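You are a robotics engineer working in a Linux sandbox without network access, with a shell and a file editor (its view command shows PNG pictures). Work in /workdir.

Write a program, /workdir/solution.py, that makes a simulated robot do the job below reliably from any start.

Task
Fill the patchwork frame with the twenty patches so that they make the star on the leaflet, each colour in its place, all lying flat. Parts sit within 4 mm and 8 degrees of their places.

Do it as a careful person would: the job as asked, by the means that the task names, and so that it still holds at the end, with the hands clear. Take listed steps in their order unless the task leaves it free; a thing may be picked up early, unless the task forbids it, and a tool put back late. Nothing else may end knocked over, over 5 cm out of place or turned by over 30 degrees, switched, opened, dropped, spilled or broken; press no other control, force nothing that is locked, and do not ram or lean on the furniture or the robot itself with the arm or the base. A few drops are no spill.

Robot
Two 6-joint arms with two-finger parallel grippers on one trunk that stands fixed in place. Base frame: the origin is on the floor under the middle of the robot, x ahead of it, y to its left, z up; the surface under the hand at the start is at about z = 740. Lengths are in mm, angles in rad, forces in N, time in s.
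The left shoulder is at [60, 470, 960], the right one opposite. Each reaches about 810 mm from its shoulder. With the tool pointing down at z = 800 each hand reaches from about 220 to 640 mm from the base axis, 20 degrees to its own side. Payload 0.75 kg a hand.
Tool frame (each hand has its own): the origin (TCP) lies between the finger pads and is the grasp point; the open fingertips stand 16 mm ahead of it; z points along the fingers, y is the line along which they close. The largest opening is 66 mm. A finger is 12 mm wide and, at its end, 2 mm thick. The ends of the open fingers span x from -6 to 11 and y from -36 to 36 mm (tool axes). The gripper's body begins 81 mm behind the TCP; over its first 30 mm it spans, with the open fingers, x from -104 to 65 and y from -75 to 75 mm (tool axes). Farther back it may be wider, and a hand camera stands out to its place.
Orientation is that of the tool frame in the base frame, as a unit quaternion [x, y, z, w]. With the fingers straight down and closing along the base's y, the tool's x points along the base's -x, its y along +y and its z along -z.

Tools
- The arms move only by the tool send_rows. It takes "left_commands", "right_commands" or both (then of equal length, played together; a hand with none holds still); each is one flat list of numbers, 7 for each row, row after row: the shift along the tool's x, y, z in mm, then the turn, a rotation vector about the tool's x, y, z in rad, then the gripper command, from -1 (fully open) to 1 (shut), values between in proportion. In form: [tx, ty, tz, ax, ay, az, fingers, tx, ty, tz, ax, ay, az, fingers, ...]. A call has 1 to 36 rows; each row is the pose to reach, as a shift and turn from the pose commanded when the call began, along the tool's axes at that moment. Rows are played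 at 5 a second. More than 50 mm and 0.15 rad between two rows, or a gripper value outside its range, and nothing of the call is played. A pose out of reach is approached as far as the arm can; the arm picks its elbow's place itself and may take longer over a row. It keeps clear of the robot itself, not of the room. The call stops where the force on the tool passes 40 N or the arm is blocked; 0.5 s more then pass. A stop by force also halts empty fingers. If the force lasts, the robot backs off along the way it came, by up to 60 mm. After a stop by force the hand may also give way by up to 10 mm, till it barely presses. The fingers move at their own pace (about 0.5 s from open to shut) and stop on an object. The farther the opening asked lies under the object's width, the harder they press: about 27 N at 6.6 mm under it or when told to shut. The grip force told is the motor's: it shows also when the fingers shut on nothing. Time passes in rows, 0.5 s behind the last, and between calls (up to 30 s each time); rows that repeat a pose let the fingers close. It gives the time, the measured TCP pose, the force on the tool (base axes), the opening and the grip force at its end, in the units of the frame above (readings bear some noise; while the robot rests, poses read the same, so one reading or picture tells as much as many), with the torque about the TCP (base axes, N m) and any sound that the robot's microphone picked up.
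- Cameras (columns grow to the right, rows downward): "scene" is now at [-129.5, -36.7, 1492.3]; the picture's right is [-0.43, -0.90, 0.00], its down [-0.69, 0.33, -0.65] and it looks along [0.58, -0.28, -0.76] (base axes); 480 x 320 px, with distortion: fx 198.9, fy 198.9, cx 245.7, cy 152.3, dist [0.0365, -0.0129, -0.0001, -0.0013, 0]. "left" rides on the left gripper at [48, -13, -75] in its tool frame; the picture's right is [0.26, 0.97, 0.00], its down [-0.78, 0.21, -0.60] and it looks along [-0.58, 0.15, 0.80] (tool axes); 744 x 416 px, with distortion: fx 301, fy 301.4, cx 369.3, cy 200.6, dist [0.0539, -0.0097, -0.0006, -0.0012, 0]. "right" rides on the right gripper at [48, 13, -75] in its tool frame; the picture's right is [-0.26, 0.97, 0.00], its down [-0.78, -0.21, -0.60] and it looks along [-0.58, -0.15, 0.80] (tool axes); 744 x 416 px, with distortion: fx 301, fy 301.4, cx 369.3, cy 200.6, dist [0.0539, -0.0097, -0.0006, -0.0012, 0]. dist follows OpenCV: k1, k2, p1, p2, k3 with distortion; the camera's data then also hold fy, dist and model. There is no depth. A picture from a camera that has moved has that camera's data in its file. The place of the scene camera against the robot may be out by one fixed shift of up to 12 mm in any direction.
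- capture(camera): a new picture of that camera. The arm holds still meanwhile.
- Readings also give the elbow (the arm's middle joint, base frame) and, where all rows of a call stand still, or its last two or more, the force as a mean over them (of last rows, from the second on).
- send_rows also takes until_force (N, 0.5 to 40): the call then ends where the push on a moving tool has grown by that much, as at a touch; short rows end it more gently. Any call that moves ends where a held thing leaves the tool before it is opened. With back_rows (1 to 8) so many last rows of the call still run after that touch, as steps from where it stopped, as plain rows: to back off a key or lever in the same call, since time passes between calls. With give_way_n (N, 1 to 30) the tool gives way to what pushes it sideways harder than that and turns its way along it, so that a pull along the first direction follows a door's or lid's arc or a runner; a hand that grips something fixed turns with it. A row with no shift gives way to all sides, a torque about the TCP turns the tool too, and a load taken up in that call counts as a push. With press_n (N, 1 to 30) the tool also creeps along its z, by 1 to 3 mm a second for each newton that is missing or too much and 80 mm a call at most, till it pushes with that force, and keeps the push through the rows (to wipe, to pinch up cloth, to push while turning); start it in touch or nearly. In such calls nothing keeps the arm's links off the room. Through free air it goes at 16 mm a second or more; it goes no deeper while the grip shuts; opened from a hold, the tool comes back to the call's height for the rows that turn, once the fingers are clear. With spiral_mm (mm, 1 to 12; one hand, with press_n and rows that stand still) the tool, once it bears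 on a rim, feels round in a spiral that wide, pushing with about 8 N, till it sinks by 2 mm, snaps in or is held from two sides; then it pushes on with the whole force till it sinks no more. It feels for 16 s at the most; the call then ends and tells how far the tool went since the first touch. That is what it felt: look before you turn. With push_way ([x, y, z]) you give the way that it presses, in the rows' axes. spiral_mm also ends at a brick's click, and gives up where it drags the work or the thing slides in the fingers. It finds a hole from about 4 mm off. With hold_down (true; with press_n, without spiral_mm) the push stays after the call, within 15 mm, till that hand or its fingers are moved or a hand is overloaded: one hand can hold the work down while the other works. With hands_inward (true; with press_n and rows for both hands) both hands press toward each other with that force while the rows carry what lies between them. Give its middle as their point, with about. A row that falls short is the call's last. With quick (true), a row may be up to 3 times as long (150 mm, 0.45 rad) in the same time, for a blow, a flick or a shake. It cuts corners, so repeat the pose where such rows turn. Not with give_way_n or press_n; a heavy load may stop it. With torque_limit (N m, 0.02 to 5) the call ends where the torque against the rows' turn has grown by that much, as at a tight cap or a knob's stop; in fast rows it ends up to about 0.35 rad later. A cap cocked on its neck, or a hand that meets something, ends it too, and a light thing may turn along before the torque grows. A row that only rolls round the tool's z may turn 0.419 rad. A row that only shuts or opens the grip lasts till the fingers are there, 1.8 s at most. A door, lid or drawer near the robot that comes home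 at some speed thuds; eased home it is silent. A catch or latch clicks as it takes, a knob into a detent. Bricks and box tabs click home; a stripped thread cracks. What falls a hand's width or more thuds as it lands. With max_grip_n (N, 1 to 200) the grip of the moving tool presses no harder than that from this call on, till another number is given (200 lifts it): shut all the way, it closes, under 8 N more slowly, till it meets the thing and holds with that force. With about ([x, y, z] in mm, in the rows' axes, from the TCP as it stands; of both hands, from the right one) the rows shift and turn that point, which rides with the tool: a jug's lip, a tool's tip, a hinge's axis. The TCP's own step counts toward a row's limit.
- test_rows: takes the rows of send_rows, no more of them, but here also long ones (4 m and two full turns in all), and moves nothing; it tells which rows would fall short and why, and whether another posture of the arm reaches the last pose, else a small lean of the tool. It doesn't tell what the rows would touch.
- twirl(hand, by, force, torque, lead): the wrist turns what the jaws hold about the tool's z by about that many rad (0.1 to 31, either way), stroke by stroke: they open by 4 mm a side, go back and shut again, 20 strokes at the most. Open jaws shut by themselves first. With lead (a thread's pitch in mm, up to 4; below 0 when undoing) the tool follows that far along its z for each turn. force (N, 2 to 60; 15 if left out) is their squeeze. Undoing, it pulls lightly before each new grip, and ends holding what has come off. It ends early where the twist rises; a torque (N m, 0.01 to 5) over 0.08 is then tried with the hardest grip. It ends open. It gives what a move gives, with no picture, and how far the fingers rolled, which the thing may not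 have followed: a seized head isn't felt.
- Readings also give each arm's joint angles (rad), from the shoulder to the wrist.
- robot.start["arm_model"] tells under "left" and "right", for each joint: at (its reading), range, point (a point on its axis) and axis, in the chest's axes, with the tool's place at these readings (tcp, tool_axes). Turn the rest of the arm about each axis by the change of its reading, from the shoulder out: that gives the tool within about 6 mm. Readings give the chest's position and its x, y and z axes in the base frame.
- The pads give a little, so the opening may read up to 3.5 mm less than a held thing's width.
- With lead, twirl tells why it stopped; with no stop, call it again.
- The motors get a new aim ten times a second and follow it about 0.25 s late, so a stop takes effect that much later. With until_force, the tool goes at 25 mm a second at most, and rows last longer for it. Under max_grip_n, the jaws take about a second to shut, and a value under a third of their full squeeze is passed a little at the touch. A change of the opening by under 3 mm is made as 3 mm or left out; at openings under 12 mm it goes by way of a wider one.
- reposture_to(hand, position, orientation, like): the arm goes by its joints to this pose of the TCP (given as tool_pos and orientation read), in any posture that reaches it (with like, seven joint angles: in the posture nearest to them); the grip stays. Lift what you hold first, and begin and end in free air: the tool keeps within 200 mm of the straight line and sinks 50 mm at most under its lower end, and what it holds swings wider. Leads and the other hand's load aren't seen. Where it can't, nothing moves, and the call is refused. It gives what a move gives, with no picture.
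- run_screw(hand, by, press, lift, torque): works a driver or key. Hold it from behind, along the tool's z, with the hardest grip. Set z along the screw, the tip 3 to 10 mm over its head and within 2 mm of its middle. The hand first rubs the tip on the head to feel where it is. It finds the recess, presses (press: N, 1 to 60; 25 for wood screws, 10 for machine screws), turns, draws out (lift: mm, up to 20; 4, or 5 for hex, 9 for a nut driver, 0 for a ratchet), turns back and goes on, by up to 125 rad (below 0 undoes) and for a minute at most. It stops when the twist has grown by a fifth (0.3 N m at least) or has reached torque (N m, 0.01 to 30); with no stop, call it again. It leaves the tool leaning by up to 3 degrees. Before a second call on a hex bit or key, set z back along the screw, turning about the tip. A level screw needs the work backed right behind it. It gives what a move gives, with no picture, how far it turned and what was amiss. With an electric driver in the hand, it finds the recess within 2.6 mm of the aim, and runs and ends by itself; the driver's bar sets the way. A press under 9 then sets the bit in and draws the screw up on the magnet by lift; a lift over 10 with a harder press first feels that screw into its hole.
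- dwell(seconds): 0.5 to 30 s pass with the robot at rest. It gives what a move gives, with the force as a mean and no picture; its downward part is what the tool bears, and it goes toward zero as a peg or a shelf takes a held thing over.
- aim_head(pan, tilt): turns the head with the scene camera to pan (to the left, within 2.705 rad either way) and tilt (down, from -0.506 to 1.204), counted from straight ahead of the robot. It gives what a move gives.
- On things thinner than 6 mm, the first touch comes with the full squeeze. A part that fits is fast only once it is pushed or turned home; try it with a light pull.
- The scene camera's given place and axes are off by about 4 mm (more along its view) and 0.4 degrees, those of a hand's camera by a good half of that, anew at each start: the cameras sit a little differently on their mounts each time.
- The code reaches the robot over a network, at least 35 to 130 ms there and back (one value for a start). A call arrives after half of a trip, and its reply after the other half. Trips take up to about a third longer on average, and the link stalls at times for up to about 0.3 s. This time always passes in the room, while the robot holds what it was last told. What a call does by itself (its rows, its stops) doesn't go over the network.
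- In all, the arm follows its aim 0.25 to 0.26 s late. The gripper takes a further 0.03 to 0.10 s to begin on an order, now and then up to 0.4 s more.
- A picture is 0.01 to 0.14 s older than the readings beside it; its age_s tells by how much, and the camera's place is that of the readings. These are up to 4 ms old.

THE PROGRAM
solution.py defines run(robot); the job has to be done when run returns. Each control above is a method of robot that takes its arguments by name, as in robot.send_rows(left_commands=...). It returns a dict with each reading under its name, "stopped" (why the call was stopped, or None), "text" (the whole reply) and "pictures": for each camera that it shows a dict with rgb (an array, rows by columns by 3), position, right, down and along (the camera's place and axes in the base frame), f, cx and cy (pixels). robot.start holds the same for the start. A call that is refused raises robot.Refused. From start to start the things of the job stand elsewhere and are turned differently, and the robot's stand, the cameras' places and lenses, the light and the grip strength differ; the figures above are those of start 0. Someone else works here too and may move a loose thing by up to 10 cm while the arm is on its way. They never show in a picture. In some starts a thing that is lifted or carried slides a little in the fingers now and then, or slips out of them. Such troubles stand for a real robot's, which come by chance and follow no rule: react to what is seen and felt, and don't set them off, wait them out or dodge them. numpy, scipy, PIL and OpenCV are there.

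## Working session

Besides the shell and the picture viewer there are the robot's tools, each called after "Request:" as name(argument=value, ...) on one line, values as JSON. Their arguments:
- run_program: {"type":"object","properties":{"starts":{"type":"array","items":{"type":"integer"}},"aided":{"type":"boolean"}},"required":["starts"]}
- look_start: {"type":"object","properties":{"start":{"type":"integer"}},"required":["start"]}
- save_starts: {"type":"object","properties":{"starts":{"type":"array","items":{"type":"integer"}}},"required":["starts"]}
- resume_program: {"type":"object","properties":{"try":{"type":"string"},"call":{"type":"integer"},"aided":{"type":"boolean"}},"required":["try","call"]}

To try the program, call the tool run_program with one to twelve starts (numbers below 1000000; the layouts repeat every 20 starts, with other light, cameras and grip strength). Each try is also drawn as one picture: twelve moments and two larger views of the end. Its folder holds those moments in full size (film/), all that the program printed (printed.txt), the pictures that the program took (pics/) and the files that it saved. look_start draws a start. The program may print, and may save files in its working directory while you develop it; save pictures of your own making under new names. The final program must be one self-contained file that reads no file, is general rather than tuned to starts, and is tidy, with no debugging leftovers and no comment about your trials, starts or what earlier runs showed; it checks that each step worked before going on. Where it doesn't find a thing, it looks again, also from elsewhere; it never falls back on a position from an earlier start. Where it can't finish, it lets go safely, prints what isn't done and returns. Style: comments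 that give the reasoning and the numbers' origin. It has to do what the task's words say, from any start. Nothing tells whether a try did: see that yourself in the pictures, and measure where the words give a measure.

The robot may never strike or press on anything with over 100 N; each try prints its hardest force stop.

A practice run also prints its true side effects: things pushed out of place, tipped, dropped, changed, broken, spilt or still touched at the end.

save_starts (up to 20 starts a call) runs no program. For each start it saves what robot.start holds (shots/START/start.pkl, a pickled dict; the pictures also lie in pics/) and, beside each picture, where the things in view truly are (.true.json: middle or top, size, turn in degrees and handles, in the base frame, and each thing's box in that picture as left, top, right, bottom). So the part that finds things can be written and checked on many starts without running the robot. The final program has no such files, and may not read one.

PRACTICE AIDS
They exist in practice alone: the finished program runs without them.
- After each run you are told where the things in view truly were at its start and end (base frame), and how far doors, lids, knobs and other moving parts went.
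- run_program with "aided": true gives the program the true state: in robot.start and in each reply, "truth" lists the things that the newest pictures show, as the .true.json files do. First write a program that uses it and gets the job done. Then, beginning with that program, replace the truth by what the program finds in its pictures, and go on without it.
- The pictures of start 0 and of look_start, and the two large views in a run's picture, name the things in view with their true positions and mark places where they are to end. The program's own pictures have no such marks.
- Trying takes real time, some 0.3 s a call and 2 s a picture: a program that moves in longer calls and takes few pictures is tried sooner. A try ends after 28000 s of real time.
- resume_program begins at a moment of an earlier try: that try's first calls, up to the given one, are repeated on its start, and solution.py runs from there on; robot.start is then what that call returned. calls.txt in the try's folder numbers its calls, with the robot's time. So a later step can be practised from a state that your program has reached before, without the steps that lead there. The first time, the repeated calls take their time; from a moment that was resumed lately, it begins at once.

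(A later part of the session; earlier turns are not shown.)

```bash
cd /workdir && sed -n 258,305p src/f_job.py && cat src/d_hand.py src/e_plan.py
```

```text
                  if patch.distance(self.frame @ cell.place) < 75]
        return widest_way_in(cell.kind.corners(cell.packed), others)

    def seated(self):
        """The patch in each filled cell. One that crowds an empty cell is to be laid again."""
        seated, empty = {}, list(self.cells)
        for cell, patch in itertools.product(self.cells, self.patches):
            if patch.kind is cell.kind and cell in empty and lies_in(patch, self.frame @ cell.place, cell.kind.period):
                empty.remove(cell)
                if (deviation(cell.kind, patch.place, self.frame @ cell.place) < cell.tolerance()).all():
                    seated[cell] = patch

        def crowding(cell):
            return np.dot(deviation(cell.kind, seated[cell].place, self.frame @ cell.packed), (1, 25)) - cell.touch_ups / 2

        for cell in empty:
            beside = [other for other in seated if np.linalg.norm((other.place - cell.place)[:2, 3]) < 46]
            # 0.8 mm of play is as much as the arm needs; less will do where touching up brings no more.
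            wanted = 0.8 / (1 + sum(other.touch_ups for other in beside) / 3)
            if beside and self.way_in(cell, seated.values())[1] < wanted:
                del seated[max(beside, key=crowding)]
        return seated

    def best_move(self, patch, cells):
        """The cheapest way to one of the cells, straight or by a put-down for a new grip."""
        others = [other for other in self.patches if other is not patch]
        ends = [(self.frame @ cell.packed @ pose(rz(turn)), cell) for cell in cells
                if cell.kind is patch.kind and (self.way_in(cell, others)[1] > 0 or patch.distance(self.frame @ cell.place) < 6)
                for turn in np.arange(0, 6.2, patch.kind.period)]
        ends = [end for end in ends if lies_in(patch, end[0])] or ends
        finish, moves, failed = np.zeros((1, len(self.hands), *GRIPS.shape[:2])), [], self.failed_yaws[patch.kind]
        if ends:
            places, cells = zip(*ends)
            finish = grip_costs(self.hands, places)
        # One that lies askew is first laid flat somewhere, to be gripped more exactly.
        if ends and patch.flat:
            moves.append(cheapest_move(self.hands, patch, places, cells, finish, failed))
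        if not moves or moves[0].cost > REGRIP_COST + 1:
            spots, free = free_spots(self.table, self.frame, others, patch.kind)
            if free.any():
                through = spot_costs(self.hands, spots, free, finish.min(axis=0))
                # Of spots that are equally good, a near one is better.
                through += np.linalg.norm((spots[free] - patch.place)[:, :2, 3], axis=1)[:, None, None, None] / 1000
                moves.append(cheapest_move(self.hands, patch, spots[free], [None] * free.sum(), through, failed))
        return min(moves, key=lambda move: move.cost, default=None)

    def next_move(self):
        """What lies askew or astray in the frame comes first, then the leaflet's steps in their order."""
# ----------------------------------------------------------------------------
# An arm with its camera
# ----------------------------------------------------------------------------

class Hand(Arm):
    def __init__(self, robot, side):
        super().__init__(robot, side)
        self.table, self.whites = None, []
        self.calibrated = self.parked = False
        self.lens = Picture(robot.start["pictures"][side])
        self.lens.hide_fingers(self.mount, FULL_OPENING, 8)

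    def look(self):
        picture = Picture(self.robot.capture(camera=self.side)["pictures"][self.side])
        # The picture's own camera place is the reading at the moment it was taken.
        self.q = self.match(self.q, picture.place @ inverse(self.given_mount), 1e-3)
        picture.place = self.tool @ self.mount
        picture.hide_fingers(self.mount, self.width, 3 if self.calibrated else 14)
        # The views from high up, before calibration, show enough of the table to tell its white.
        if not self.calibrated:
            self.whites.append(picture.table_white(self.tool[:2, 3], 300))
        picture.balance(np.median(self.whites, axis=0))
        return picture

    def park(self):
        """Folded up in front of its own shoulder, out of the other arm's way."""
        if not self.parked:
            self.travel(raised(self.tool, max(0, 850 - self.tool[2, 3])),
                        pose(tool_axes(0, 0), [self.shoulder[0] + 250, 1.1 * self.shoulder[1], 950]))
        self.parked = True

    def room(self, position, axes):
        """How far the whole hand stays in front of the leaflet."""
        return self.table.room(hand_corners(position, axes)).min(axis=-1)

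    def too_far(self, position, axes):
        too_far = super().too_far(position, axes)
        if self.table:
            room = self.room(position, axes)
            too_far |= room < min(room[0], room[-1], 15) - 1
        return too_far

    def viewpoints(self, heights):
        """A spread of safe tool poses above the table to choose views from."""
        stands = np.array(list(itertools.product(
            np.arange(250, 660, 45), np.arange(-640, 420, 45), heights,
            np.radians(np.arange(-150, 151, 30)), (-0.3, 0, 0.3))))
        position, axes = stands[:, :3], tool_axes(stands[:, 3], stands[:, 4])
        free = self.within_reach(position, axes, slack=2) & (self.room(position, axes) > 30)
        poses = np.tile(np.eye(4), (free.sum(), 1, 1))
        poses[:, :3, :3], poses[:, :3, 3] = axes[free], position[free]
        return poses[::len(poses) // 2500 + 1]

    def sees(self, poses, points, farthest, border=0):
        """For each tool pose and point: would the point show, at least `border` pixels
        from the fingers and the picture's edge, and no more than 50 degrees aslant?"""
        cameras = poses @ self.mount
        rays = (points[None] - cameras[:, None, :3, 3]).astype(np.float32)
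        seen = rays @ cameras[:, :3, :3].astype(np.float32)
        pixels = seen[..., :2] / np.maximum(seen[..., 2:], 1) * self.lens.focal + self.lens.centre
        room = cv2.distanceTransform(np.pad(self.lens.clear, 1).astype(np.uint8), cv2.DIST_L2, 3)[1:-1, 1:-1]
        distance = np.linalg.norm(rays, axis=-1)
        return (sample(room, pixels) > border) & (distance < farthest) & (-rays[..., 2] > 0.64 * distance)

    def in_order(self, poses):
        """Nearest first, by the joints' travel."""
        left = dict(enumerate(self.solve(poses[:, :3, 3], poses[:, :3, :3])[0]))
        q, order = self.q, []
        while left:
            order.append(min(left, key=lambda i: np.abs((left[i] - q) * [3, 3, 3, 1, 1, 1]).max()))
            q = left.pop(order[-1])
        return poses[order]

    def calibration_views(self, frame, count):
        """Poses that show the frame well and differ as much as possible in every joint."""
        poses = self.viewpoints((800, 840, 880))
        marks = carry(frame, ground_grid((-90, 91), (-90, 91), 22.5, 0).reshape(-1, 3))
        shown = self.sees(poses, marks, 330).mean(axis=1)
        poses = poses[shown >= min(0.6, np.sort(shown)[-8 * count])]
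        q = self.solve(poses[:, :3, 3], poses[:, :3, :3])[0] * [2, 2, 2, 2, 1.5, 0.7]
        picks = [np.linalg.norm(q - q.mean(axis=0), axis=1).argmin()]
        while len(picks) < count:
            picks.append(np.linalg.norm(q[:, None] - q[picks], axis=-1).min(axis=1).argmax())
        return self.in_order(poses[picks])

    def covering_views(self, points, farthest, most):
        """Few poses that between them show as many of the points as can be seen."""
        poses = self.viewpoints((830, 860, 900))
        shown = self.sees(poses, points, farthest, border=45)
        unseen, picks = shown.any(axis=0), []
        while unseen.any() and len(picks) < most:
            picks.append((shown & unseen).sum(axis=1).argmax())
            unseen &= ~shown[picks[-1]]
        return self.in_order(poses[picks])


class Sighting:
    """A thing's pose in a camera's frame, with the motor angles at that moment."""

    # What constant joint offsets leave unexplained: 0.3 mm and 1.5 mrad.
    UNEXPLAINED = np.diag(np.array([0.3] * 3 + [1.5e-3] * 3) ** 2)

    def __init__(self, hand, picture, fit, kind=None):
        self.hand, self.q, self.kind = hand, hand.q.copy(), kind
        self.seen = inverse(picture.place) @ fit.place
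        self.whiten = np.linalg.inv(np.linalg.cholesky(fit.covariance + self.UNEXPLAINED))
        self.doubt = np.trace(fit.covariance[:3, :3]) / fit.share ** 4

    def turn(self, angle):
        self.seen = self.seen @ pose(rz(angle))
        self.whiten = self.whiten @ np.kron(np.eye(2), rz(angle))

    def place(self):
        return self.hand.tool_at(self.q) @ self.hand.mount @ self.seen


def calibrate(hands, groups, heights):
    """Find each arm's joint offsets, its stand and its camera's mounting, together with the places
    of the things that were sighted. Each group holds the sightings of one thing, which lies flat
    at about the height given. Returns the places."""
    sightings = [sighting for group in groups for sighting in group]
    thing = np.repeat(np.arange(len(groups)), [len(group) for group in groups])
    owner = np.array([hands.index(sighting.hand) for sighting in sightings])
    q, seen, whiten = (np.array([getattr(sighting, name) for sighting in sightings])
                       for name in ("q", "seen", "whiten"))
    guess = np.array([(*group[0].place()[:2, 3], z, yaw_of(group[0].place())) for group, z in zip(groups, heights)])
    # The task's figures: tool off by 2 to 6 degrees, cameras by about 2.5 mm and 0.25 degrees.
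    # A base that is bolted on may be off by 1.5 mm and half a degree.
    sigma = np.r_[np.tile(np.repeat([0.03, 0.05, 2.5, 0.005, 1.5, 0.008], 3), len(hands)),
                  np.tile([50, 50, 0.4, 0.3], len(groups))]
    split = 18 * len(hands)

    def unpack(x):
        x = x * sigma
        for hand, own in zip(hands, x[:split].reshape(-1, 18)):
            base = pose(position=hand.shoulder)
            hand.offset, hand.mount = own[:6], moved_by(hand.given_mount, own[6:12])
            hand.stand = moved_by(base, own[12:]) @ inverse(base)
        return guess + x[split:].reshape(-1, 4)

    def misses(x):
        places, found = unpack(x)[thing], np.empty_like(seen)
        for i, hand in enumerate(hands):
            found[owner == i] = hand.tool_at(q[owner == i]) @ hand.mount @ seen[owner == i]
        back = np.swapaxes(found[:, :3, :3], 1, 2)
        return apply(whiten, np.c_[apply(back, places[:, :3] - found[:, :3, 3]), log_rot(back @ rz(places[:, 3]))])

    x = np.zeros(len(sigma))
    x[:split] = np.concatenate([np.r_[hand.offset, np.zeros(12)] for hand in hands]) / sigma[:split]
    # The robust loss lets a wrong sighting, or a patch that lies lower than a tray, stand apart.
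    for loss in ("soft_l1", "cauchy"):
        x = least_squares(lambda x: np.r_[misses(x).ravel(), x], x, loss=loss, f_scale=2, ftol=1e-4, max_nfev=30).x
    return [flat_pose(*place) for place in unpack(x)]


def group_sightings(sightings):
    """Sightings of the same patch, the surest first. No two knobs stand closer than 28 mm."""
    groups = []
    for sighting in sorted(sightings, key=lambda sighting: sighting.doubt):
        place = sighting.place()
        near = [group for group in groups if np.linalg.norm((group[0].place() - place)[:2, 3]) < 25]
        if not near:
            groups.append([sighting])
        for group in near:
            turn = yaw_of(group[0].place()) - yaw_of(place)
            if group[0].kind is sighting.kind and abs(wrap(turn, sighting.kind.period)) < 0.25:
                # A square looks the same at every quarter turn; name the same one in all sightings.
                sighting.turn(turn - wrap(turn, sighting.kind.period))
                group.append(sighting)
                break
    return groups
# ----------------------------------------------------------------------------
# The star, and how to get a patch to its cell
# ----------------------------------------------------------------------------

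# The leaflet's steps, in their order.
STEPS = ((GREEN,), (CREAM,), (PINK, BLUE), (YELLOW, RED))


class Cell:
    """A patch's place in the frame. It is laid a little outward of it, at `packed`: that
    gathers the frame's play in the middle and leaves the last squares 2 mm all round."""

    def __init__(self, kind, place, packed):
        self.kind, self.place, self.packed = kind, place, packed
        self.touch_ups = 0

    def tolerance(self):
        """The task allows 4 mm and 8 degrees; the pictures may be out by 0.7 mm and 1.5 degrees.
        The aim is closer than that, and eases when touching up doesn't get there."""
        return np.array([2.5, np.radians(5)]) * min(1 + 0.1 * self.touch_ups, 1.3)


def star():
    """The leaflet's star is the same at every quarter turn, but for yellow and red taking turns
    in the middle. A right triangle's inscribed circle has a radius of 0.293 of a short side."""
    small, large = 0.293 * CELL, 0.293 * CELL * np.sqrt(2)
    cells = []
    for quarter in range(4):
        turn = pose(rz(quarter * np.pi / 2))
        for kind, x, y, yaw, (dx, dy) in (
                (GREEN, 1.5 * CELL, 1.5 * CELL, 0, (0.7, 0.7)),
                (CREAM, 2 * CELL - large, 0, 0, (0.7, 0)),
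                (BLUE, CELL + small, CELL - small, -np.pi / 2, (1.3, 0.5)),
                (PINK, CELL + small, small - CELL, 0, (1.3, -0.5)),
                ((YELLOW, RED)[quarter % 2], CELL / 2, CELL / 2, 0, (0.7, 0.7))):
            cells.append(Cell(kind, turn @ flat_pose(x, y, 0, yaw), turn @ flat_pose(x + dx, y + dy, 0, yaw)))
    return cells


def deviation(kind, place, wanted):
    """Distance (mm) and turn (rad) between two poses of a patch."""
    return np.linalg.norm((place - wanted)[:2, 3]), abs(wrap(yaw_of(place) - yaw_of(wanted), kind.period))


def widest_way_in(corners, others):
    """The shift of a patch's outline, in the frame's coordinates, that keeps it farthest from the
    rim and from other outlines, and that distance. More than 3.5 mm isn't sought."""
    shifts = ground_grid((-10, 10.1), (-10, 10.1), 0.25, 0).reshape(-1, 3)[:, :2]
    gap = INNER - np.abs(corners + shifts[:, None]).max(axis=(1, 2))
    for other in others:
        # Two convex outlines are as far apart as along the best of their sides' normals.
        sides = np.vstack([np.roll(outline, 1, axis=0) - outline for outline in (corners, other)])
        normals = np.vstack([sides, -sides])[:, ::-1] * [1, -1]
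        normals /= np.linalg.norm(normals, axis=1, keepdims=True)
        apart = (other @ normals.T).min(axis=0) - (corners @ normals.T).max(axis=0)
        gap = np.minimum(gap, (apart - shifts @ normals.T).max(axis=1))
    best = (np.minimum(gap, 3.5) - 0.05 * np.linalg.norm(shifts, axis=1)).argmax()
    return shifts[best], gap[best]


# The pads hold the knob here (tool frame): 4 mm behind the fingertips, in the middle of their width.
GRIP_POINT = np.array([2.5, 0, 12.0])
# A patch is carried with its underside here, 16 mm over the knobs in the frame.
CARRY_Z = 785.0
# Leaning the tool adds up to 120 mm of reach; at 35 degrees its bracket is 13 mm over the knobs.
LEANS = np.radians([-15, -8, 0, 8, 15, 20, 25, 30, 35])
YAWS = np.radians(np.arange(0, 360, 7.5))
# What an extra put-down costs, against 1 for a lean of 26 degrees or a joint near its limit.
REGRIP_COST = 3.0


def grip_pose(yaw, lean):
    """The tool in a patch's frame, with the fingertips' lower corner 1.2 mm over its face."""
    axes = tool_axes(yaw, lean)
    height = FACE + 1.2 + 4.3 * np.cos(lean) + 5 * abs(np.sin(lean))
    return pose(axes, np.array([0, 0, height]) - axes @ GRIP_POINT)


GRIPS = np.array([[grip_pose(yaw, lean) for yaw in YAWS] for lean in LEANS])


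def grip_costs(hands, places):
    """How awkward each grip is on a patch at each place, by place, hand, lean and yaw;
    infinite where the hand can't get there or lift it from there."""
    tools = np.asarray(places)[:, None, None] @ GRIPS
    position, axes = tools[..., :3, 3], tools[..., :3, :3]
    # All of the hand but its fingers stays 8 mm over the knobs in the frame.
    clear = hand_corners(position, axes)[..., HAND_OUTLINE[:, 2] < 0, 2].min(axis=-1) > FLOOR_Z + TALL + 8
    costs = []
    for hand in hands:
        q, bend = hand.solve(position, axes)
        room = hand.room(position, axes)
        to_limit = np.minimum(q - hand.limits[:, 0], hand.limits[:, 1] - q).min(axis=-1)
        cost = ((LEANS[:, None] / 0.45) ** 2 + ramp(bend, 0.8, 0.4) + ramp(to_limit, 0.25, 0.05)
                + ramp(q[..., 4], 0.8, 0.4) + ramp(np.abs(q[..., 3]), 0.5, 1.4) + ramp(room, 40, 10))
        possible = hand.within_reach(position, axes) & hand.within_reach(position + [0, 0, 45], axes)
        possible &= clear & (room > 10)
        costs.append(np.where(possible, cost, np.inf).astype(np.float32))
    return np.stack(costs, axis=1)


def free_spots(table, frame, patches, kind):
    """Where a patch can be put down for a new grip: poses by spot and turn, and which of
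    them lie flat on a tray or the bare table, 10 mm from everything else."""
    depth = table.tray_depth(table.grid)
    free = ((depth > 8) | ((depth < -4) & table.bare)) & ~table.taken & (table.room(table.grid) > 0)
    free &= np.abs(carry(inverse(frame), table.grid)[..., :2]).max(axis=-1) > OUTER
    free = free.astype(np.uint8)
    for patch in patches:
        fill_hull(free, table.cell_of(patch.kind.corners(patch.place)), 0)
    distance = cv2.distanceTransform(free, cv2.DIST_L2, 3) * table.STEP
    middles = ground_grid((230, 600), (-520, 320), 20, 0).reshape(-1, 3)
    middles = middles[sample(distance, table.cell_of(middles)) > 26]
    places = np.array([[flat_pose(x, y, z, yaw) for yaw in YAWS]
                       for (x, y, _), z in zip(middles, map(table.level, middles))]).reshape(-1, len(YAWS), 4, 4)
    corners = kind.corners(places)
    outline = np.concatenate([corners, (corners + np.roll(corners, 1, axis=2)) / 2], axis=2)
    return places, sample(distance, table.cell_of(outline)).min(axis=-1) > 10 + table.STEP


class Move:
    """One hand takes a patch with one grip and carries it to a place: in a cell, or else on a free spot."""

    def __init__(self, cost, hand, patch, grip, place, cell):
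        self.cost, self.hand, self.patch, self.grip, self.place, self.cell = cost, hand, patch, grip, place, cell


def cheapest_move(hands, patch, places, cells, finish, failed_yaws):
    """`finish` is what it costs to let go at each place with each grip, and all that follows.
    Grips like those that have just failed cost more."""
    total = finish + grip_costs(hands, [patch.place])
    total += sum(ramp(np.abs(wrap(YAWS - yaw)), 0.8, 0.3) for yaw in failed_yaws)
    at, hand, lean, yaw = np.unravel_index(total.argmin(), total.shape)
    return Move(total.min(), hands[hand], patch, GRIPS[lean, yaw], places[at], cells[at])


def spot_costs(hands, spots, free, finish):
    """What it costs to put a patch down on each spot with each grip and to get it from there to
    where `finish` says, through a second spot if need be."""
    # Turning the patch on its spot only shifts the grips round.
    turned = (np.arange(len(YAWS))[:, None] + np.arange(len(YAWS))) % len(YAWS)
    costs = np.moveaxis(grip_costs(hands, spots[:, 0])[..., turned], 3, 1)[free] + REGRIP_COST / 2
    for _ in range(2):
        through = costs + (costs + finish).min(axis=(1, 2, 3), keepdims=True)
        finish = np.minimum(finish, through.min(axis=0))
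    return through
```

```bash
cd /workdir && cat src/c_patch.py && cat fin.py t53.py sm.sh
```

```text
# ----------------------------------------------------------------------------
# The patches
# ----------------------------------------------------------------------------

# Measured in the hand cameras' pictures (mm). A patch is a padded plate, half a millimetre smaller
# all round than its cell, with a barrel-shaped knob on the centre of its inscribed circle. Its
# origin is under the knob. Its face is FACE high; the rounded edge looks like a sharp one at THICK.
THICK, FACE, TALL = 10.2, 12.0, 21.0
KNOB = Solid([(radius * np.cos(angle), radius * np.sin(angle), z) for angle in np.arange(16) * np.pi / 8
              for radius, z in ((5.4, THICK), (6.5, 17.7), (5.3, TALL))])
TIP = 1 + np.sqrt(2)     # from the inscribed circle's touching point to a 45 degree corner, in radii
SQUARE = 19.4 * np.array([(1, 1), (-1, 1), (-1, -1), (1, -1)])
SMALL = 11.1 * np.array([(-1, -1), (TIP, -1), (-1, TIP)])
LARGE = 15.9 * np.array([(1, -TIP), (1, TIP), (1 - TIP, 0)])
# The middles of the pink spots that are printed on each cream patch.
SPOTS = np.array([(x, y, FACE) for x, y in ((-15.2, 4.9), (-14.3, -1.5), (-4.4, -9.0), (2.2, 21.6), (3.3, -16.1),
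                                            (9.6, -3.9), (10.2, -19.2), (10.7, 27.6), (11.4, 13.6))])
# The same for the clearest of the white dots on the pink and the blue ones.
DOTS = np.array([(x, y, FACE) for x, y in ((-9.0, 2.6), (-8.5, 12.2), (-5.0, -9.5), (-3.2, 15.8), (1.5, 11.0),
                                           (2.9, -7.6), (7.8, -8.1), (13.2, -5.0), (17.0, -8.6))])
TOP_EDGE, FOOT_EDGE, KNOB_EDGE = 0, 1, 2


class Kind:
    """Patches of one colour. `tint` is their redness and blueness, `spread` how far its hue
    may stray (rad). Cream has next to no tint and is told by its spots."""

    def __init__(self, name, shape, tint=None, spread=None, spots=None):
        self.name, self.shape, self.tint, self.spread, self.spots = name, shape, tint, spread, spots
        self.body = Solid([(x, y, z) for x, y in shape for z in (0, THICK)])
        self.period = np.pi / 2 if shape is SQUARE else 2 * np.pi

    def corners(self, place):
        return self.shape @ place[..., :2, :2].swapaxes(-1, -2) + place[..., None, :2, 3]

    def strength(self, redness, blueness):
        """How much of the tint there is, 1 being all of it."""
        return (redness * self.tint[0] + blueness * self.tint[1]) / np.dot(self.tint, self.tint)

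    def likeness(self, picture):
        if self not in picture.likeness:
            picture.likeness[self] = self._likeness(picture)
        return picture.likeness[self]

    def _likeness(self, picture):
        if self.tint is None:
            return picture.pale() * ramp(picture.blueness - picture.redness, -0.02, -0.1)
        hue = wrap(np.arctan2(picture.blueness, picture.redness) - np.arctan2(self.tint[1], self.tint[0]))
        return (ramp(self.strength(picture.redness, picture.blueness), 0.25, 0.55)
                * ramp(np.abs(hue), self.spread, 0.6 * self.spread))


# Red's hue lies 0.33 rad from pink's and wood's 0.45 from yellow's; green and blue have no rival.
GREEN = Kind("green", SQUARE, (-0.52, -0.39), 0.6)
CREAM = Kind("cream", LARGE, spots=SPOTS)
PINK = Kind("pink", SMALL, (0.46, 0.22), 0.3, DOTS)
BLUE = Kind("blue", SMALL, (-0.27, 0.46), 0.7, DOTS)
YELLOW = Kind("yellow", SQUARE, (0.16, -1.15), 0.33)
RED = Kind("red", SQUARE, (1.1, 0.08), 0.3)
KINDS = (GREEN, CREAM, PINK, BLUE, YELLOW, RED)


def spottiness(image, per_mm):
    """High on spots of 3 to 4 mm that stand out from their surroundings."""
    return cv2.GaussianBlur(image, (0, 0), 1.0 * per_mm) - cv2.GaussianBlur(image, (0, 0), 2.2 * per_mm)


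def find_spots(picture, kind, place, reach, solids):
    """The printed spots as pairs of edge points, one across and one down. They look alike, so
    the whole pattern is slid to where it fits best before each is sought on its own."""
    points = carry(place, kind.spots)
    per_mm = picture.focal[0] / np.linalg.norm(place[:3, 3] - picture.place[:3, 3])
    around = points[:, None] + 1.5 * np.array([(1, 0, 0), (-1, 0, 0), (0, 1, 0), (0, -1, 0)])
    looked = ((sample(picture.clear, picture.pixels(around)) > 0.99).all(axis=1)
              & in_sight(picture, around.reshape(-1, 3), solids).reshape(-1, 4).all(axis=1))
    spotty = spottiness(picture.redness if kind is CREAM else picture.whiteness, per_mm)
    square = ground_grid((-1, 1.01), (-1, 1.01), 0.05, 0).reshape(-1, 3)[:, :2]
    liking = 1 - 0.1 * (square ** 2).sum(axis=1)
    at = picture.pixels(points)[:, None]
    at += reach * square[(looked @ sample(spotty, at + reach * square) * liking).argmax()]
    # Each has a window of its own, too small to hold the next one as well.
    windows = at + 0.4 * pdist(kind.spots).min() * per_mm * square
    response = sample(spotty, windows)
    best = response.argmax(axis=1)
    good = looked & (response.max(axis=1) > 0.02) & (np.abs(square[best]).max(axis=1) < 0.99)
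    found = windows[np.arange(len(points)), best]
    return (np.repeat(kind.spots[good], 2, axis=0), np.repeat(found[good], 2, axis=0),
            np.tile(np.eye(2), (good.sum(), 1)), np.full(2 * good.sum(), 3.0), 2 * 3.0 * looked.sum())


def find_outline(picture, kind, layers, place, reach, solids):
    """Edge points of a patch's outline, and of its knob's outline against the patch."""
    segments = [(a + 0.08 * (b - a), b + 0.08 * (a - b), out, TOP_EDGE if a[2] else FOOT_EDGE)
                for a, b, out in kind.body.outline(picture, place) if a[2] == b[2]]
    if kind is not CREAM:
        # The patch's colour lies outside the knob's outline.
        segments += [(a, b, -out, KNOB_EDGE) for a, b, out in KNOB.outline(picture, place)]
    edges, eye = Edges(segments, 2.0), picture.place[:3, 3]
    at, normal, offsets, strips = edges.profiles(picture, place, reach)
    profiles = sample(layers, strips).mean(axis=2)
    response, sharp = step_response(profiles[..., :3], profiles[..., 3])
    if kind is not CREAM:
        # Shadows beside a patch have no tint, so its edge is where the tint ends. The sides darken
        # towards their foot, which takes the logarithm to tell.
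        top, foot = ((edges.kind == edge)[:, None] for edge in (TOP_EDGE, FOOT_EDGE))
        colours = np.where(foot[..., None], np.log(profiles[..., :3] + 0.02), profiles[..., :3])
        tint = kind.strength(colours[..., 0] - colours[..., 1], colours[..., 2] - colours[..., 1])
        sharp = np.where(top | foot, -gaussian_filter1d(tint, 2, axis=1, order=1), sharp)
        response = np.where(foot, ramp(sharp, 0.01, 0.08), response * (sharp > 0))
    usable = picture.usable(strips)
    offset, strength = strongest(response * usable, sharp, offsets, reach)
    inward = carry(place, edges.points - 2 * edges.outward / np.linalg.norm(edges.outward, axis=1)[:, None])
    looked = usable[:, len(offsets) // 2] & in_sight(picture, carry(place, edges.points), solids) & np.where(
        edges.kind == KNOB_EDGE, kind.body.blocks(place, eye, 2 * inward - eye),
        in_sight(picture, inward, [(KNOB, place)]))
    if kind is CREAM:
        # It has the colour of the frame's floor, so an edge that doesn't show tells nothing;
        # and where it lies on something, its foot is lost in the shade.
        looked &= (strength > 0.4) & ((edges.kind == TOP_EDGE) | (place[2, 3] > FLOOR_Z + 25))
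    good = looked & (strength > 0.25)
    weight = np.array([1.0, 0.3, 0.5])[edges.kind] * (1 if kind.spots is None else 0.4)
    return edges.points[good], (at + offset[:, None] * normal)[good], normal[good], weight[good], weight[looked].sum()


def fit_patch(picture, kind, prior, sigma, reaches, solids=()):
    layers = np.dstack([picture.colour, kind.likeness(picture)])

    def measure(place, reach):
        outline = find_outline(picture, kind, layers, place, reach, solids)
        if kind.spots is None:
            return outline
        spots = find_spots(picture, kind, place, reach, [(KNOB, place), *solids])
        return *map(np.concatenate, zip(outline[:-1], spots[:-1])), outline[-1] + spots[-1]

    return fit_edges(picture, prior, sigma, measure, reaches)


def track_patch(picture, kind, prior, sigma, solids):
    """The best fit near a pose. A fit finds its way from about 3 mm off, so unless the first
    one is clearly right, others start from all round, as far out as `sigma` suggests."""
    best = fit_patch(picture, kind, prior, sigma, (8, 5, 3), solids)
    if 0 < best.share < 0.8 or sigma[0] > 2 and best.share < 0.8:
        for angle in np.arange(6) * np.pi / 3:
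            start = prior @ flat_pose(*min(1.5 * sigma[0], 5) * np.array([np.cos(angle), np.sin(angle)]), 0, 0)
            fit = fit_patch(picture, kind, start, sigma, (10, 6, 4, 3), solids)
            best = max(best, fit, key=Fit.merit)
    return best


def search_patches(picture, kind, middle, radius, known=(), flat=True):
    """Rough poses for all that looks like a patch of this kind within a square of the table, but
    for those at the known places. Wherever its colour gathers, its expected look is tried at every
    turn, in a view from above; where it need not lie flat, also tilted by 15 and 30 degrees all round."""
    step, half = 1.25, 48.0
    level = TRAY_Z if flat else FLOOR_Z + FACE
    tilts = [pose(exp_rot(rz(way) @ [tilt, 0, 0])) for tilt in ([] if flat else np.radians([15, 30]))
             for way in np.arange(8) * np.pi / 4] + [np.eye(4)]
    top, eye = level + THICK, picture.place[:3, 3]
    grid = ground_grid(*middle[:, None] + np.array([-1, 1]) * (radius + 80), step, top)

    def drawn(corners, origin, size):
        shadow = eye + (corners - eye) * (top - eye[2]) / (corners[:, 2:] - eye[2])
        image = np.zeros(size, np.float32)
        fill_hull(image, (shadow - origin)[:, 1::-1] / step, 1)
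        return image

    pixels = picture.pixels(grid)
    clear = sample(picture.clear, pixels)
    for place in known:
        clear *= 1 - drawn(carry(place, kind.body.corners), grid[0, 0], clear.shape)
    if kind.tint is None:
        spotty = spottiness(sample(picture.redness, pixels), 1 / step)
        like = ramp(spotty, 0.008, 0.04) * cv2.erode(sample(picture.pale(), pixels) * clear, disc(1))
        support = like
    else:
        like = cv2.morphologyEx(sample(kind.likeness(picture), pixels) * clear, cv2.MORPH_CLOSE, disc(2))
        support = like - 0.25 * clear
    gathered = cv2.GaussianBlur(like, (0, 0), (11 if kind.tint is None else 8) / step)
    seeds = ((gathered == cv2.dilate(gathered, disc(8))) & (gathered > (0.015 if kind.tint is None else 0.2))
             & (np.abs(grid[..., :2] - middle).max(axis=-1) < radius)
             & (np.linalg.norm(grid - eye, axis=-1) < min(330, (eye[2] - top) / 0.55)))
    size, span = (int(2 * half / step),) * 2, int((half + 24) / step)
    for i, j in np.argwhere(seeds):
        window, origin, guesses = np.s_[i - span:i + span, j - span:j + span], grid[i, j] - half, []
        for yaw, tilt in itertools.product(np.arange(0, kind.period, np.radians(5 if kind.tint is None else 10)), tilts):
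            place = flat_pose(*grid[i, j, :2], level, yaw) @ tilt
            body, knob = (drawn(carry(place, solid.corners), origin, size) for solid in (kind.body, KNOB))
            if kind.tint is None:
                spots = sum(drawn(spot + KNOB.corners * [0.25, 0.25, 0], origin, size) for spot in carry(place, SPOTS))
                wanted, unwanted = spots * (1 - knob), body * (1 - spots) * (1 - knob)
            else:
                wanted, unwanted = body * (1 - knob), np.maximum(cv2.dilate(body, disc(4)) - body, knob)
            score = cv2.matchTemplate(support[window], wanted / wanted.sum(), cv2.TM_CCORR)
            score -= cv2.matchTemplate(like[window], unwanted / unwanted.sum(), cv2.TM_CCORR)
            at = np.unravel_index(score.argmax(), score.shape)
            # Patches score 0.3 to 0.7, cloth and the leaflet's print mostly under 0.2.
            if score[at] > 0.2:
                guesses.append((score[at], flat_pose(*grid[window][at][:2] + half, level, yaw) @ tilt))
        if guesses:
            yield [place for _, place in sorted(guesses, key=lambda guess: -guess[0])[:1 if flat else 10]]


def is_sure(kind, fit, held=False):
    """Enough of the patch agrees with the fit: 4 spots or 40 mm of its outline, or half of
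    that where the fingers cover it."""
    share, hits = (0.7, 8) if kind is CREAM else (0.6, 20)
    return fit.share > share and fit.hits >= hits / (1 + held)


class Patch:
    """A patch isn't `flat` where it has fallen on another, on the rim or on a tray's edge."""

    def __init__(self, kind, place, flat=True):
        self.kind, self.place, self.flat = kind, place, flat

    def distance(self, place):
        return np.linalg.norm(self.place[:2, 3] - place[:2, 3])

    def clashes(self, other):
        """Flat patches lie 23 mm or more apart, one on top of another 12 mm or more."""
        apart = np.linalg.norm((self.place - other.place)[:3, 3])
        return apart < (15 if self.flat and other.flat else 8)


def solids_of(patches):
    return [(solid, patch.place) for patch in patches for solid in (patch.kind.body, KNOB)]
from lib import *
def devs(t):
    f=[x for x in t if 'frame' in x['name']][0]; F=flat_pose(*f['centre'][:2],748,wrap(np.radians(f['yaw']),np.pi/2)); C=star(); out=[]
    for x in t:
        if 'patch' in x['name'] and 'frame' not in x['name']:
            m,shape=true_place(x); r=inverse(F)@m
            c=min((c for c in C if c.kind.shape is shape),key=lambda c:np.linalg.norm((c.place-r)[:2,3]))
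            out.append((c.kind.name,(r-c.place)[:2,3],np.degrees(wrap(yaw_of(r)-yaw_of(c.place),c.kind.period)),x['foot_top_z'][0],x['tilt']))
    return out
if __name__=='__main__':
  for run in sys.argv[1:]:
    log,EV=load(run); t=[r['truth'] for n,k,r in log if r.get('truth') and len(r['truth'])>12][-1]; d=devs(t)
    n=np.array([np.linalg.norm(x[1]) for x in d]); print(run,len(d),'max %.1f mean %.1f yaw %.0f'%(n.max(),n.mean(),max(abs(x[2]) for x in d)),'mean shift',np.mean([x[1] for x in d],axis=0),d[n.argmax()][:2],set(x[3:] for x in d))
# final estimate (frame coords) against the truth, frame yaw taken from the estimate
from lib import *
C=star(); A=[]
for run in sys.argv[1:]:
    log,EV=load(run)
    if 'inspect True' not in open(run+'/dev.txt').read(): continue
    i=max(EV); s=EV[i]; t=[r['truth'] for n,k,r in log if r.get('truth') and len(r['truth'])>12][-1]
    f=[x for x in t if 'frame' in x['name']][0]; F=s['frame']
    T=[true_place(x)[0] for x in t if 'frame' not in x['name']]
    # frame yaw from the estimate; truth's own rounding of the middle stays
    Ft=flat_pose(*f['centre'][:2],748,yaw_of(F)); rows=[]
    for m in T:
        r=(inverse(Ft)@m)[:2,3]; c=min(C,key=lambda c:np.linalg.norm(c.place[:2,3]-r))
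        e=min(((inverse(F)@pl)[:2,3] for n,pl in s['patches']),key=lambda e:np.linalg.norm(e-r)); rows.append(np.r_[r-c.place[:2,3],e-c.place[:2,3]])
    rows=np.array(rows); d=rows[:,:2]-rows[:,2:]; n=np.linalg.norm(rows[:,:2],axis=1); A.append(np.r_[d.mean(0),d.std(0),n.max()])
    print(run[5:],'true max %.1f'%n.max(),rows[n.argmax()],'mean diff',d.mean(0),'sd',d.std(0),'yaw %.1f'%np.degrees(yaw_of(F)),f['yaw'])
A=np.array(A); print('rms mean diff',np.sqrt((A[:,:2]**2).mean(0)),'sd',A[:,2:4].mean(0),'max',np.sort(A[:,4]))
#!/bin/sh
# summary of runs
for d in "$@"; do echo "## $d moves $(grep -c MOVE $d/dev.txt) nudges $(grep -c nudge $d/dev.txt) $(tail -1 $d/dev.txt)"; grep -E '!!|hunt|inspect|STOP|survey|PULL|FRAME|frame at|Error' $d/dev.txt | cut -c1-${W:-150} | head -${N:-12}; done
```

```bash
cd /workdir && cat src/a_arm.py
```

```text
import itertools

import cv2
import numpy as np
from scipy.ndimage import gaussian_filter1d
from scipy.optimize import least_squares
from scipy.spatial import ConvexHull
from scipy.spatial.distance import pdist
from scipy.spatial.transform import Rotation


# ----------------------------------------------------------------------------
# Geometry
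# ----------------------------------------------------------------------------

def turn_about(axis, angle):
    """Rotation matrices about x, y or z (axis 0, 1, 2) for any array of angles."""
    angle = np.asarray(angle, float)
    i, j = (axis + 1) % 3, (axis + 2) % 3
    m = np.zeros(angle.shape + (3, 3))
    m[..., axis, axis] = 1
    m[..., i, i] = m[..., j, j] = np.cos(angle)
    m[..., j, i] = np.sin(angle)
    m[..., i, j] = -np.sin(angle)
    return m


def rz(angle):
    return turn_about(2, angle)


def ry(angle):
    return turn_about(1, angle)


def exp_rot(vector):
    return Rotation.from_rotvec(vector).as_matrix()


def log_rot(matrix):
    return Rotation.from_matrix(matrix).as_rotvec()


def apply(matrix, vector):
    return np.einsum("...ij,...j->...i", matrix, np.asarray(vector, float))


def wrap(angle, period=2 * np.pi):
    return (angle + period / 2) % period - period / 2


def pose(rotation=np.eye(3), position=(0, 0, 0)):
    m = np.eye(4)
    m[:3, :3] = rotation
    m[:3, 3] = position
    return m


def inverse(m):
    return pose(m[:3, :3].T, -m[:3, :3].T @ m[:3, 3])


def carry(m, points):
    return np.asarray(points, float) @ m[:3, :3].T + m[:3, 3]


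def flat_pose(x, y, z, yaw):
    return pose(rz(yaw), (x, y, z))


def levelled(m, z):
    return flat_pose(m[0, 3], m[1, 3], z, yaw_of(m))


def raised(m, by):
    return pose(position=(0, 0, by)) @ m


def yaw_of(m):
    return np.arctan2(m[1, 0] - m[0, 1], m[0, 0] + m[1, 1])


def tool_axes(yaw, lean):
    """Tool pointing down, closing line level. The camera looks towards `yaw`;
    a positive lean swings the fingers towards the camera's side, which puts the
    camera on top."""
    return rz(yaw) @ ry(np.pi + np.asarray(lean, float))


def yaw_and_lean(axes):
    yaw = np.arctan2(-axes[0, 1], axes[1, 1])
    along = rz(-yaw) @ axes[:, 2]
    return yaw, np.arctan2(-along[0], -along[2])


# ----------------------------------------------------------------------------
# One arm: kinematics and motion
# ----------------------------------------------------------------------------

JOINTS = [0, 1, 3, 4, 5, 6]      # the third of the seven listed joints is fixed
FULL_OPENING = 66.0
# Half width of each joint's friction band without load (rad), from steps to and fro.
FRICTION = np.array([4.5, 2.1, 2.8, 2.5, 2.9, 5.2]) * 1e-3
# Hand cameras in the tool frame, as the robot reports them (position, rotation vector).
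MOUNT = {"right": ([47.6, 12.7, -74.8], [-0.447, -0.583, 1.760]),
         "left": ([47.7, -12.4, -74.6], [-0.5445, -0.419, 1.265])}
# Corners of the gripper's bracket, camera housing and finger rail (mm, tool frame).
HAND_OUTLINE = np.array([(x, side * y, z) for side in (-1, 1) for x, y, z in (
    (-104, 25, -92), (-110, 25, -112), (65, 35, -65), (65, 35, -110), (20, 75, -65), (-20, 75, -65),
    (8, 5, 16), (0, 45, -200))], float)
# The trunk's foot, which the robot won't let the hand meet: its front and top (mm), mapped with test_rows.
BODY_FRONT, BODY_TOP = 180.0, 930.0


def droop(q):
    """How far the shoulder and the elbow rest below their aim under the arm's weight (rad):
    it goes with how far the upper arm and the forearm stand out. Their friction grows by half of it."""
    upper, fore = np.sin(q[1]), np.sin(q[1] + q[2])
    return np.array([0, 13.7 * upper + 13.3 * fore, 10 * fore, 0, 0, 0]) * 1e-3


def hand_corners(position, axes):
    return position[..., None, :] + HAND_OUTLINE @ np.swapaxes(axes, -1, -2)


class Stopped(Exception):
    """A move ended early, on a force or an obstacle."""


class Arm:
    """Joint angles here are in a common sign convention for both arms. `q` is
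    what the motors read; the links truly stand at q + offset, on a base that is
    shifted and tilted by `stand`."""

    def __init__(self, robot, side):
        self.robot, self.side = robot, side
        self._take_model(robot.start)
        self.given_mount = pose(exp_rot(MOUNT[side][1]), MOUNT[side][0])
        self.offset, self.stand = np.zeros(6), np.eye(4)
        self.mount = self.given_mount.copy()
        self._read(robot.start)
        self.opening = FULL_OPENING
        self.friction, self.weight = FRICTION.copy(), 1.0
        self.doubt = np.diag(np.r_[np.zeros(6), np.full(6, 1e-3), 0.15] ** 2)
        self._resync()

    def _take_model(self, start):
        """Unwind the given model to its zero pose, where the arm stands straight
        up with axes z, y, y, z, y, z, and read the link lengths off it."""
        model = start["arm_model"][self.side]
        points, axes = np.array(model["point"])[JOINTS], np.array(model["axis"])[JOINTS]
        m, straight, self.sign = np.eye(4), [], np.ones(6)
        for i, angle in enumerate(np.array(model["at"])[JOINTS]):
            straight.append(carry(m, points[i]))
            self.sign[i] = np.sign((m[:3, :3] @ axes[i])[[2, 1, 1, 2, 1, 2][i]])
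            r = exp_rot(-angle * axes[i] / np.linalg.norm(axes[i]))
            m = m @ pose(r, points[i] - r @ points[i])
        self.shoulder = straight[1] + start["chest position"]
        self.upper = (straight[2] - straight[1]) * [1, 0, 1]
        self.fore = straight[4][2] - straight[2][2]
        self.hand = carry(m, model["tcp"])[2] - straight[4][2]
        self.limits = np.sort(np.array(model["range"])[JOINTS] * self.sign[:, None], axis=1)

    def forward(self, q):
        q = np.asarray(q, float)
        upper = rz(q[..., 0]) @ ry(q[..., 1])
        fore = upper @ ry(q[..., 2])
        axes = fore @ rz(q[..., 3]) @ ry(q[..., 4]) @ rz(q[..., 5])
        m = np.zeros(q.shape[:-1] + (4, 4))
        m[..., :3, :3] = axes
        m[..., :3, 3] = (self.shoulder + upper @ self.upper + fore[..., 2] * self.fore
                         + axes[..., 2] * self.hand)
        m[..., 3, 3] = 1
        return m

    def solve(self, position, axes):
        """Elbow-up motor angles for any array of tool poses, and the elbow's bend."""
        position, axes = carry(inverse(self.stand), position), self.stand[:3, :3].T @ axes
        wrist = position - axes[..., 2] * self.hand - self.shoulder
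        out, up = np.hypot(wrist[..., 0], wrist[..., 1]), wrist[..., 2]
        a, b, d = np.linalg.norm(self.upper), self.fore, np.hypot(out, up)
        crank = np.arctan2(self.upper[0], self.upper[2])
        bend = np.arccos(np.clip((d * d - a * a - b * b) / (2 * a * b), -1, 1))
        q1 = np.arctan2(wrist[..., 1], wrist[..., 0])
        q2 = np.arctan2(out, up) - np.arctan2(b * np.sin(bend), a + b * np.cos(bend)) - crank
        q3 = bend + crank
        m = np.swapaxes(rz(q1) @ ry(q2 + q3), -1, -2) @ axes
        q = np.stack([q1, q2, q3, np.arctan2(m[..., 1, 2], m[..., 0, 2]),
                      np.arccos(np.clip(m[..., 2, 2], -1, 1)),
                      np.arctan2(m[..., 2, 1], -m[..., 2, 0])], axis=-1) - self.offset
        return q, bend

    def within_reach(self, position, axes, slack=1.0):
        """3 to 5 degrees inside the limits, to leave room for friction and small corrections,
        with the elbow bent by 20 degrees or more and the wrist off its singular line."""
        q, bend = self.solve(position, axes)
        margin = slack * np.array([0.05, 0.05, 0.05, 0.05, 0.05, 0.1])
        inside = (q > self.limits[:, 0] + margin) & (q < self.limits[:, 1] - margin)
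        return (inside.all(axis=-1) & (bend > 0.25 + 0.13 * slack) & (q[..., 4] > 0.4) & (np.abs(q[..., 3]) < 1.4)
                & (self.body_room(q) > 8 * slack))

    def body_room(self, q):
        """How far the hand stays in front of the trunk's foot; the robot goes by the motor angles."""
        tool = self.forward(q)
        corners = hand_corners(tool[..., :3, 3], tool[..., :3, :3])
        return (corners[..., 0] - BODY_FRONT + 3 * np.maximum(corners[..., 2] - BODY_TOP, 0)).min(axis=-1)

    def jacobian(self, q, point=(0, 0, 0)):
        """Shift of a point of the tool and turn of the tool, per joint."""
        h = 1e-5
        m = self.forward(np.vstack([q, q + h * np.eye(6)]))
        p = m[:, :3, :3] @ np.asarray(point, float) + m[:, :3, 3]
        return np.hstack([p[1:] - p[0], log_rot(m[1:, :3, :3] @ m[0, :3, :3].T)]).T / h

    def match(self, q, tool, turn_sigma):
        """The angles are told to 1 mrad only (0.5 mm at the hand), poses more
        finely: adjust q to a pose that was told."""
        now = self.forward(q)
        weight = 1 / np.array([0.05] * 3 + [turn_sigma] * 3)
        miss = np.r_[tool[:3, 3] - now[:3, 3], log_rot(tool[:3, :3] @ now[:3, :3].T)] * weight
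        j = self.jacobian(q) * weight[:, None]
        return q + np.linalg.solve(j.T @ j + np.eye(6) / 2e-3 ** 2, j.T @ miss)

    def _read(self, reply):
        told = pose(Rotation.from_quat(reply[self.side + "_orientation"]).as_matrix(),
                    reply[self.side + "_tool_pos"])
        q = np.array(reply[self.side + "_joint angles"])[JOINTS] * self.sign
        self.q = self.match(q, told, 1e-3)
        self.width = reply[self.side + "_width"]

    def _resync(self):
        """The robot's commanded pose is not told; after a stop it is about where
        the arm stands."""
        self.commanded = self.q - self.weight * droop(self.q)
        self.doubt[:6], self.doubt[:, :6] = 0, 0
        self.doubt[:6, :6] = np.diag(np.repeat([2, 4e-3], 3) ** 2)

    def tool_at(self, q):
        return self.stand @ self.forward(q + self.offset)

    @property
    def tool(self):
        return self.tool_at(self.q)

    def _play(self, aims, opening=None, **options):
        """Command a list of joint angles, one a row; steps too long for a row are split."""
        self.opening = self.opening if opening is None else opening
        path = [self.commanded]
        for aim in aims:
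            step = inverse(self.forward(path[-1])) @ self.forward(aim)
            parts = max(np.linalg.norm(step[:3, 3]) / 46, np.linalg.norm(log_rot(step[:3, :3])) / 0.14)
            path += list(np.linspace(path[-1], aim, int(parts) + 2)[1:])
        poses, first = self.forward(path), 1
        while first < len(path):
            # Rows are relative to the call's start: keep each call under half a turn.
            origin, rows = inverse(self.forward(self.commanded)), []
            for i in range(first, min(first + 36, len(path))):
                step = origin @ poses[i]
                turn = log_rot(step[:3, :3])
                if rows and np.linalg.norm(turn) > 2.8:
                    break
                rows += [*step[:3, 3], *turn, 1 - 2 * self.opening / FULL_OPENING]
            first += len(rows) // 7
            reply = self.robot.send_rows(**{self.side + "_commands": [float(v) for v in rows]}, **options)
            self._read(reply)
            self.commanded = path[first - 1]
            if reply["stopped"] or any("out of reach" in key for key in reply):
                self._resync()
                raise Stopped(reply["stopped"] or "out of reach")

    def _aim(self, q, way):
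        """What to command for joints that are to stop at q, arriving from the given sides."""
        load = self.weight * droop(q)
        return q - load + way * (self.friction + load / 2)

    def _learn(self, target, way):
        """Where the joints have stopped tells, through a Kalman filter, the error of the pose that
        is taken to be commanded, the friction of each joint and the weight of the arm."""
        tool = self.forward(target)
        lever = np.cross(np.eye(3), tool[:3, 3] - self.shoulder).T
        per_shift = np.linalg.inv(self.jacobian(target))
        per_error = per_shift @ np.block([[np.eye(3), lever], [np.zeros((3, 3)), np.eye(3)]])
        slopes = np.c_[per_error, -np.diag(way), droop(target) * (1 - way / 2)][way != 0]
        # Each move ends off by about 0.6 mm and 1.3 mrad at the tool, and 1.6 mrad in each joint.
        scatter = per_shift[way != 0] * np.repeat([0.6, 1.3e-3], 3)
        spread = slopes @ self.doubt @ slopes.T + scatter @ scatter.T + 1.6e-3 ** 2 * np.eye(len(slopes))
        miss = (self.q - target)[way != 0]
        # A miss beyond five standard deviations means that the hand has touched something.
        if len(miss) and miss @ np.linalg.solve(spread, miss) < 25:
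            gain = self.doubt @ slopes.T @ np.linalg.inv(spread)
            error, friction, weight = np.split(gain @ miss, [6, 12])
            self.doubt -= gain @ slopes @ self.doubt
            self.commanded = self.commanded + per_error @ error
            self.friction += friction
            self.weight += weight[0]

    def drive(self, path, opening=None):
        """Follow motor angles. Each joint is led by its friction; at the end the
        command returns to the middle of the band, so that nothing creeps on."""
        path = np.vstack([self.q, path])
        steps = np.diff(path, axis=0)
        way, aims = np.zeros(6), []
        for target, step in zip(path[1:], steps):
            way = np.where(np.abs(step) > 1e-4, np.sign(step), way)
            aims.append(self._aim(target, way))
        self._play(aims + [aims[-1]] * 2 + [self._aim(path[-1], 0)], opening)
        # Only joints that have gone some way, without turning back, have surely reached the band's edge.
        lately = np.abs(path[-1] - path[max(0, len(path) - 5)])
        self._learn(path[-1], way * (lately > 0.02) * (lately >= 0.8 * np.abs(steps[-4:]).sum(axis=0)))

    def _cylinder(self, tool):
        """Radius and bearing from the shoulder, height, spin of the hand against
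        that bearing, and lean. Paths straight in these never wind the last joint
        past its end."""
        out = tool[:3, 3] - self.shoulder
        bearing = np.arctan2(out[1], out[0])
        yaw, lean = yaw_and_lean(tool[:3, :3])
        roll = self.solve(tool[:3, 3], tool[:3, :3])[0][5] + self.offset[5]
        return np.array([np.hypot(out[0], out[1]), bearing, tool[2, 3],
                         -roll + wrap(yaw - bearing + roll), lean])

    def _from_cylinder(self, c):
        position = np.stack([self.shoulder[0] + c[:, 0] * np.cos(c[:, 1]),
                             self.shoulder[1] + c[:, 0] * np.sin(c[:, 1]), c[:, 2]], axis=1)
        return position, tool_axes(c[:, 1] + c[:, 3], c[:, 4])

    def too_far(self, position, axes):
        """Where a path has to be drawn in towards the shoulder."""
        q, bend = self.solve(position, axes)
        return (bend < 0.27) | (q[:, 1] > self.limits[1, 1] - 0.02)

    def route(self, stops, start=None, stride=36.0):
        """Motor angles along a path through tool poses, at most `stride` mm and
        0.11 rad a row, slower at the end."""
        start = self.tool if start is None else start
        path = []
        for a, b in zip([start] + stops[:-1], stops):
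            ca, cb = self._cylinder(a), self._cylinder(b)
            c = ca + np.linspace(0, 1, 200)[:, None] * (cb - ca)
            for _ in range(60):
                position, axes = self._from_cylinder(c)
                too_far = self.too_far(position, axes)
                if not too_far.any():
                    break
                c[too_far, 0] -= 3
            # The little that yaw and lean do not describe is blended in along the way.
            rest = [log_rot(m[:3, :3] @ r.T) for m, r in ((a, axes[0]), (b, axes[-1]))]
            axes = exp_rot(rest[0] + np.linspace(0, 1, 200)[:, None] * (rest[1] - rest[0])) @ axes
            # A hand that turns near the trunk swings out to pass it.
            room = self.body_room(self.solve(position, axes)[0])
            position[:, 0] += np.maximum(min(room[0], room[-1], 15) - room, 0)
            turns = np.linalg.norm(log_rot(axes[1:] @ np.swapaxes(axes[:-1], 1, 2)), axis=1)
            length = np.r_[0, np.cumsum(np.maximum(
                np.linalg.norm(np.diff(position, axis=0), axis=1) / stride, turns / 0.11))]
            marks = np.linspace(0, length[-1], int(length[-1]) + 2)[1:]
            if b is stops[-1] and length[-1] > 0.3:
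                marks = np.insert(marks, -1, marks[-1] - 0.25 * marks[0])
            picks = np.minimum(np.searchsorted(length, marks - 1e-9), 199)
            path += list(self.solve(position[picks], axes[picks])[0])
        return np.clip(path, self.limits[:, 0] + 0.025, self.limits[:, 1] - 0.025)

    def travel(self, *stops, opening=None, stride=36.0):
        self.drive(self.route(list(stops), stride=stride), opening)

    def nudge(self, target, point, hold_height=False, stride=4.0):
        """Bring a point of the tool to its place at `target` with few joints. The
        shoulder's pitch gives the height and the wrist the rest: the wrist's
        friction band is 1 mm at the fingertips against 3 mm for the big joints,
        and 1 mm sideways costs only a quarter degree of lean."""
        now = self.tool
        miss = np.r_[carry(target, point) - carry(now, point), log_rot(target[:3, :3] @ now[:3, :3].T)]
        j = self.jacobian(self.q + self.offset, point)
        rows, joints = ([0, 1, 5], [3, 4, 5]) if hold_height else ([0, 1, 2, 5], [1, 3, 4, 5])
        step = np.zeros(6)
        step[joints] = np.linalg.solve(j[np.ix_(rows, joints)], miss[rows])
        if np.linalg.norm((miss - j @ step)[3:5]) > 0.017:
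            step = np.linalg.solve(j, miss)
        step[np.abs(step) < [4e-4, 4e-4, 4e-4, 5e-4, 5e-4, 3e-3]] = 0
        count = int(max(np.linalg.norm(miss[:3]) / stride, np.abs(step).max() / 0.06)) + 1
        path = self.q + np.linspace(0, 1, count + 1)[1:, None] * step
        self.drive(np.clip(path, self.limits[:, 0] + 0.015, self.limits[:, 1] - 0.015))

    def settle(self, target, point, across, height):
        """Nudge until the readings put the point within the tolerances. They widen with each
        try: every nudge is a new throw, and the last one should not be a bad one."""
        for ease in np.arange(1, 3, 0.2):
            now = self.tool
            miss = np.abs(carry(target, point) - carry(now, point)) / ease
            twist = abs(log_rot(target[:3, :3] @ now[:3, :3].T)[2]) / ease
            if np.hypot(*miss[:2]) < across and miss[2] < height and twist < 0.02 * across:
                return
            self.nudge(target, point, hold_height=miss[2] < height)

    def fingers(self, opening, rows=3, **options):
        self._play([self.commanded] * rows, opening, **options)
```

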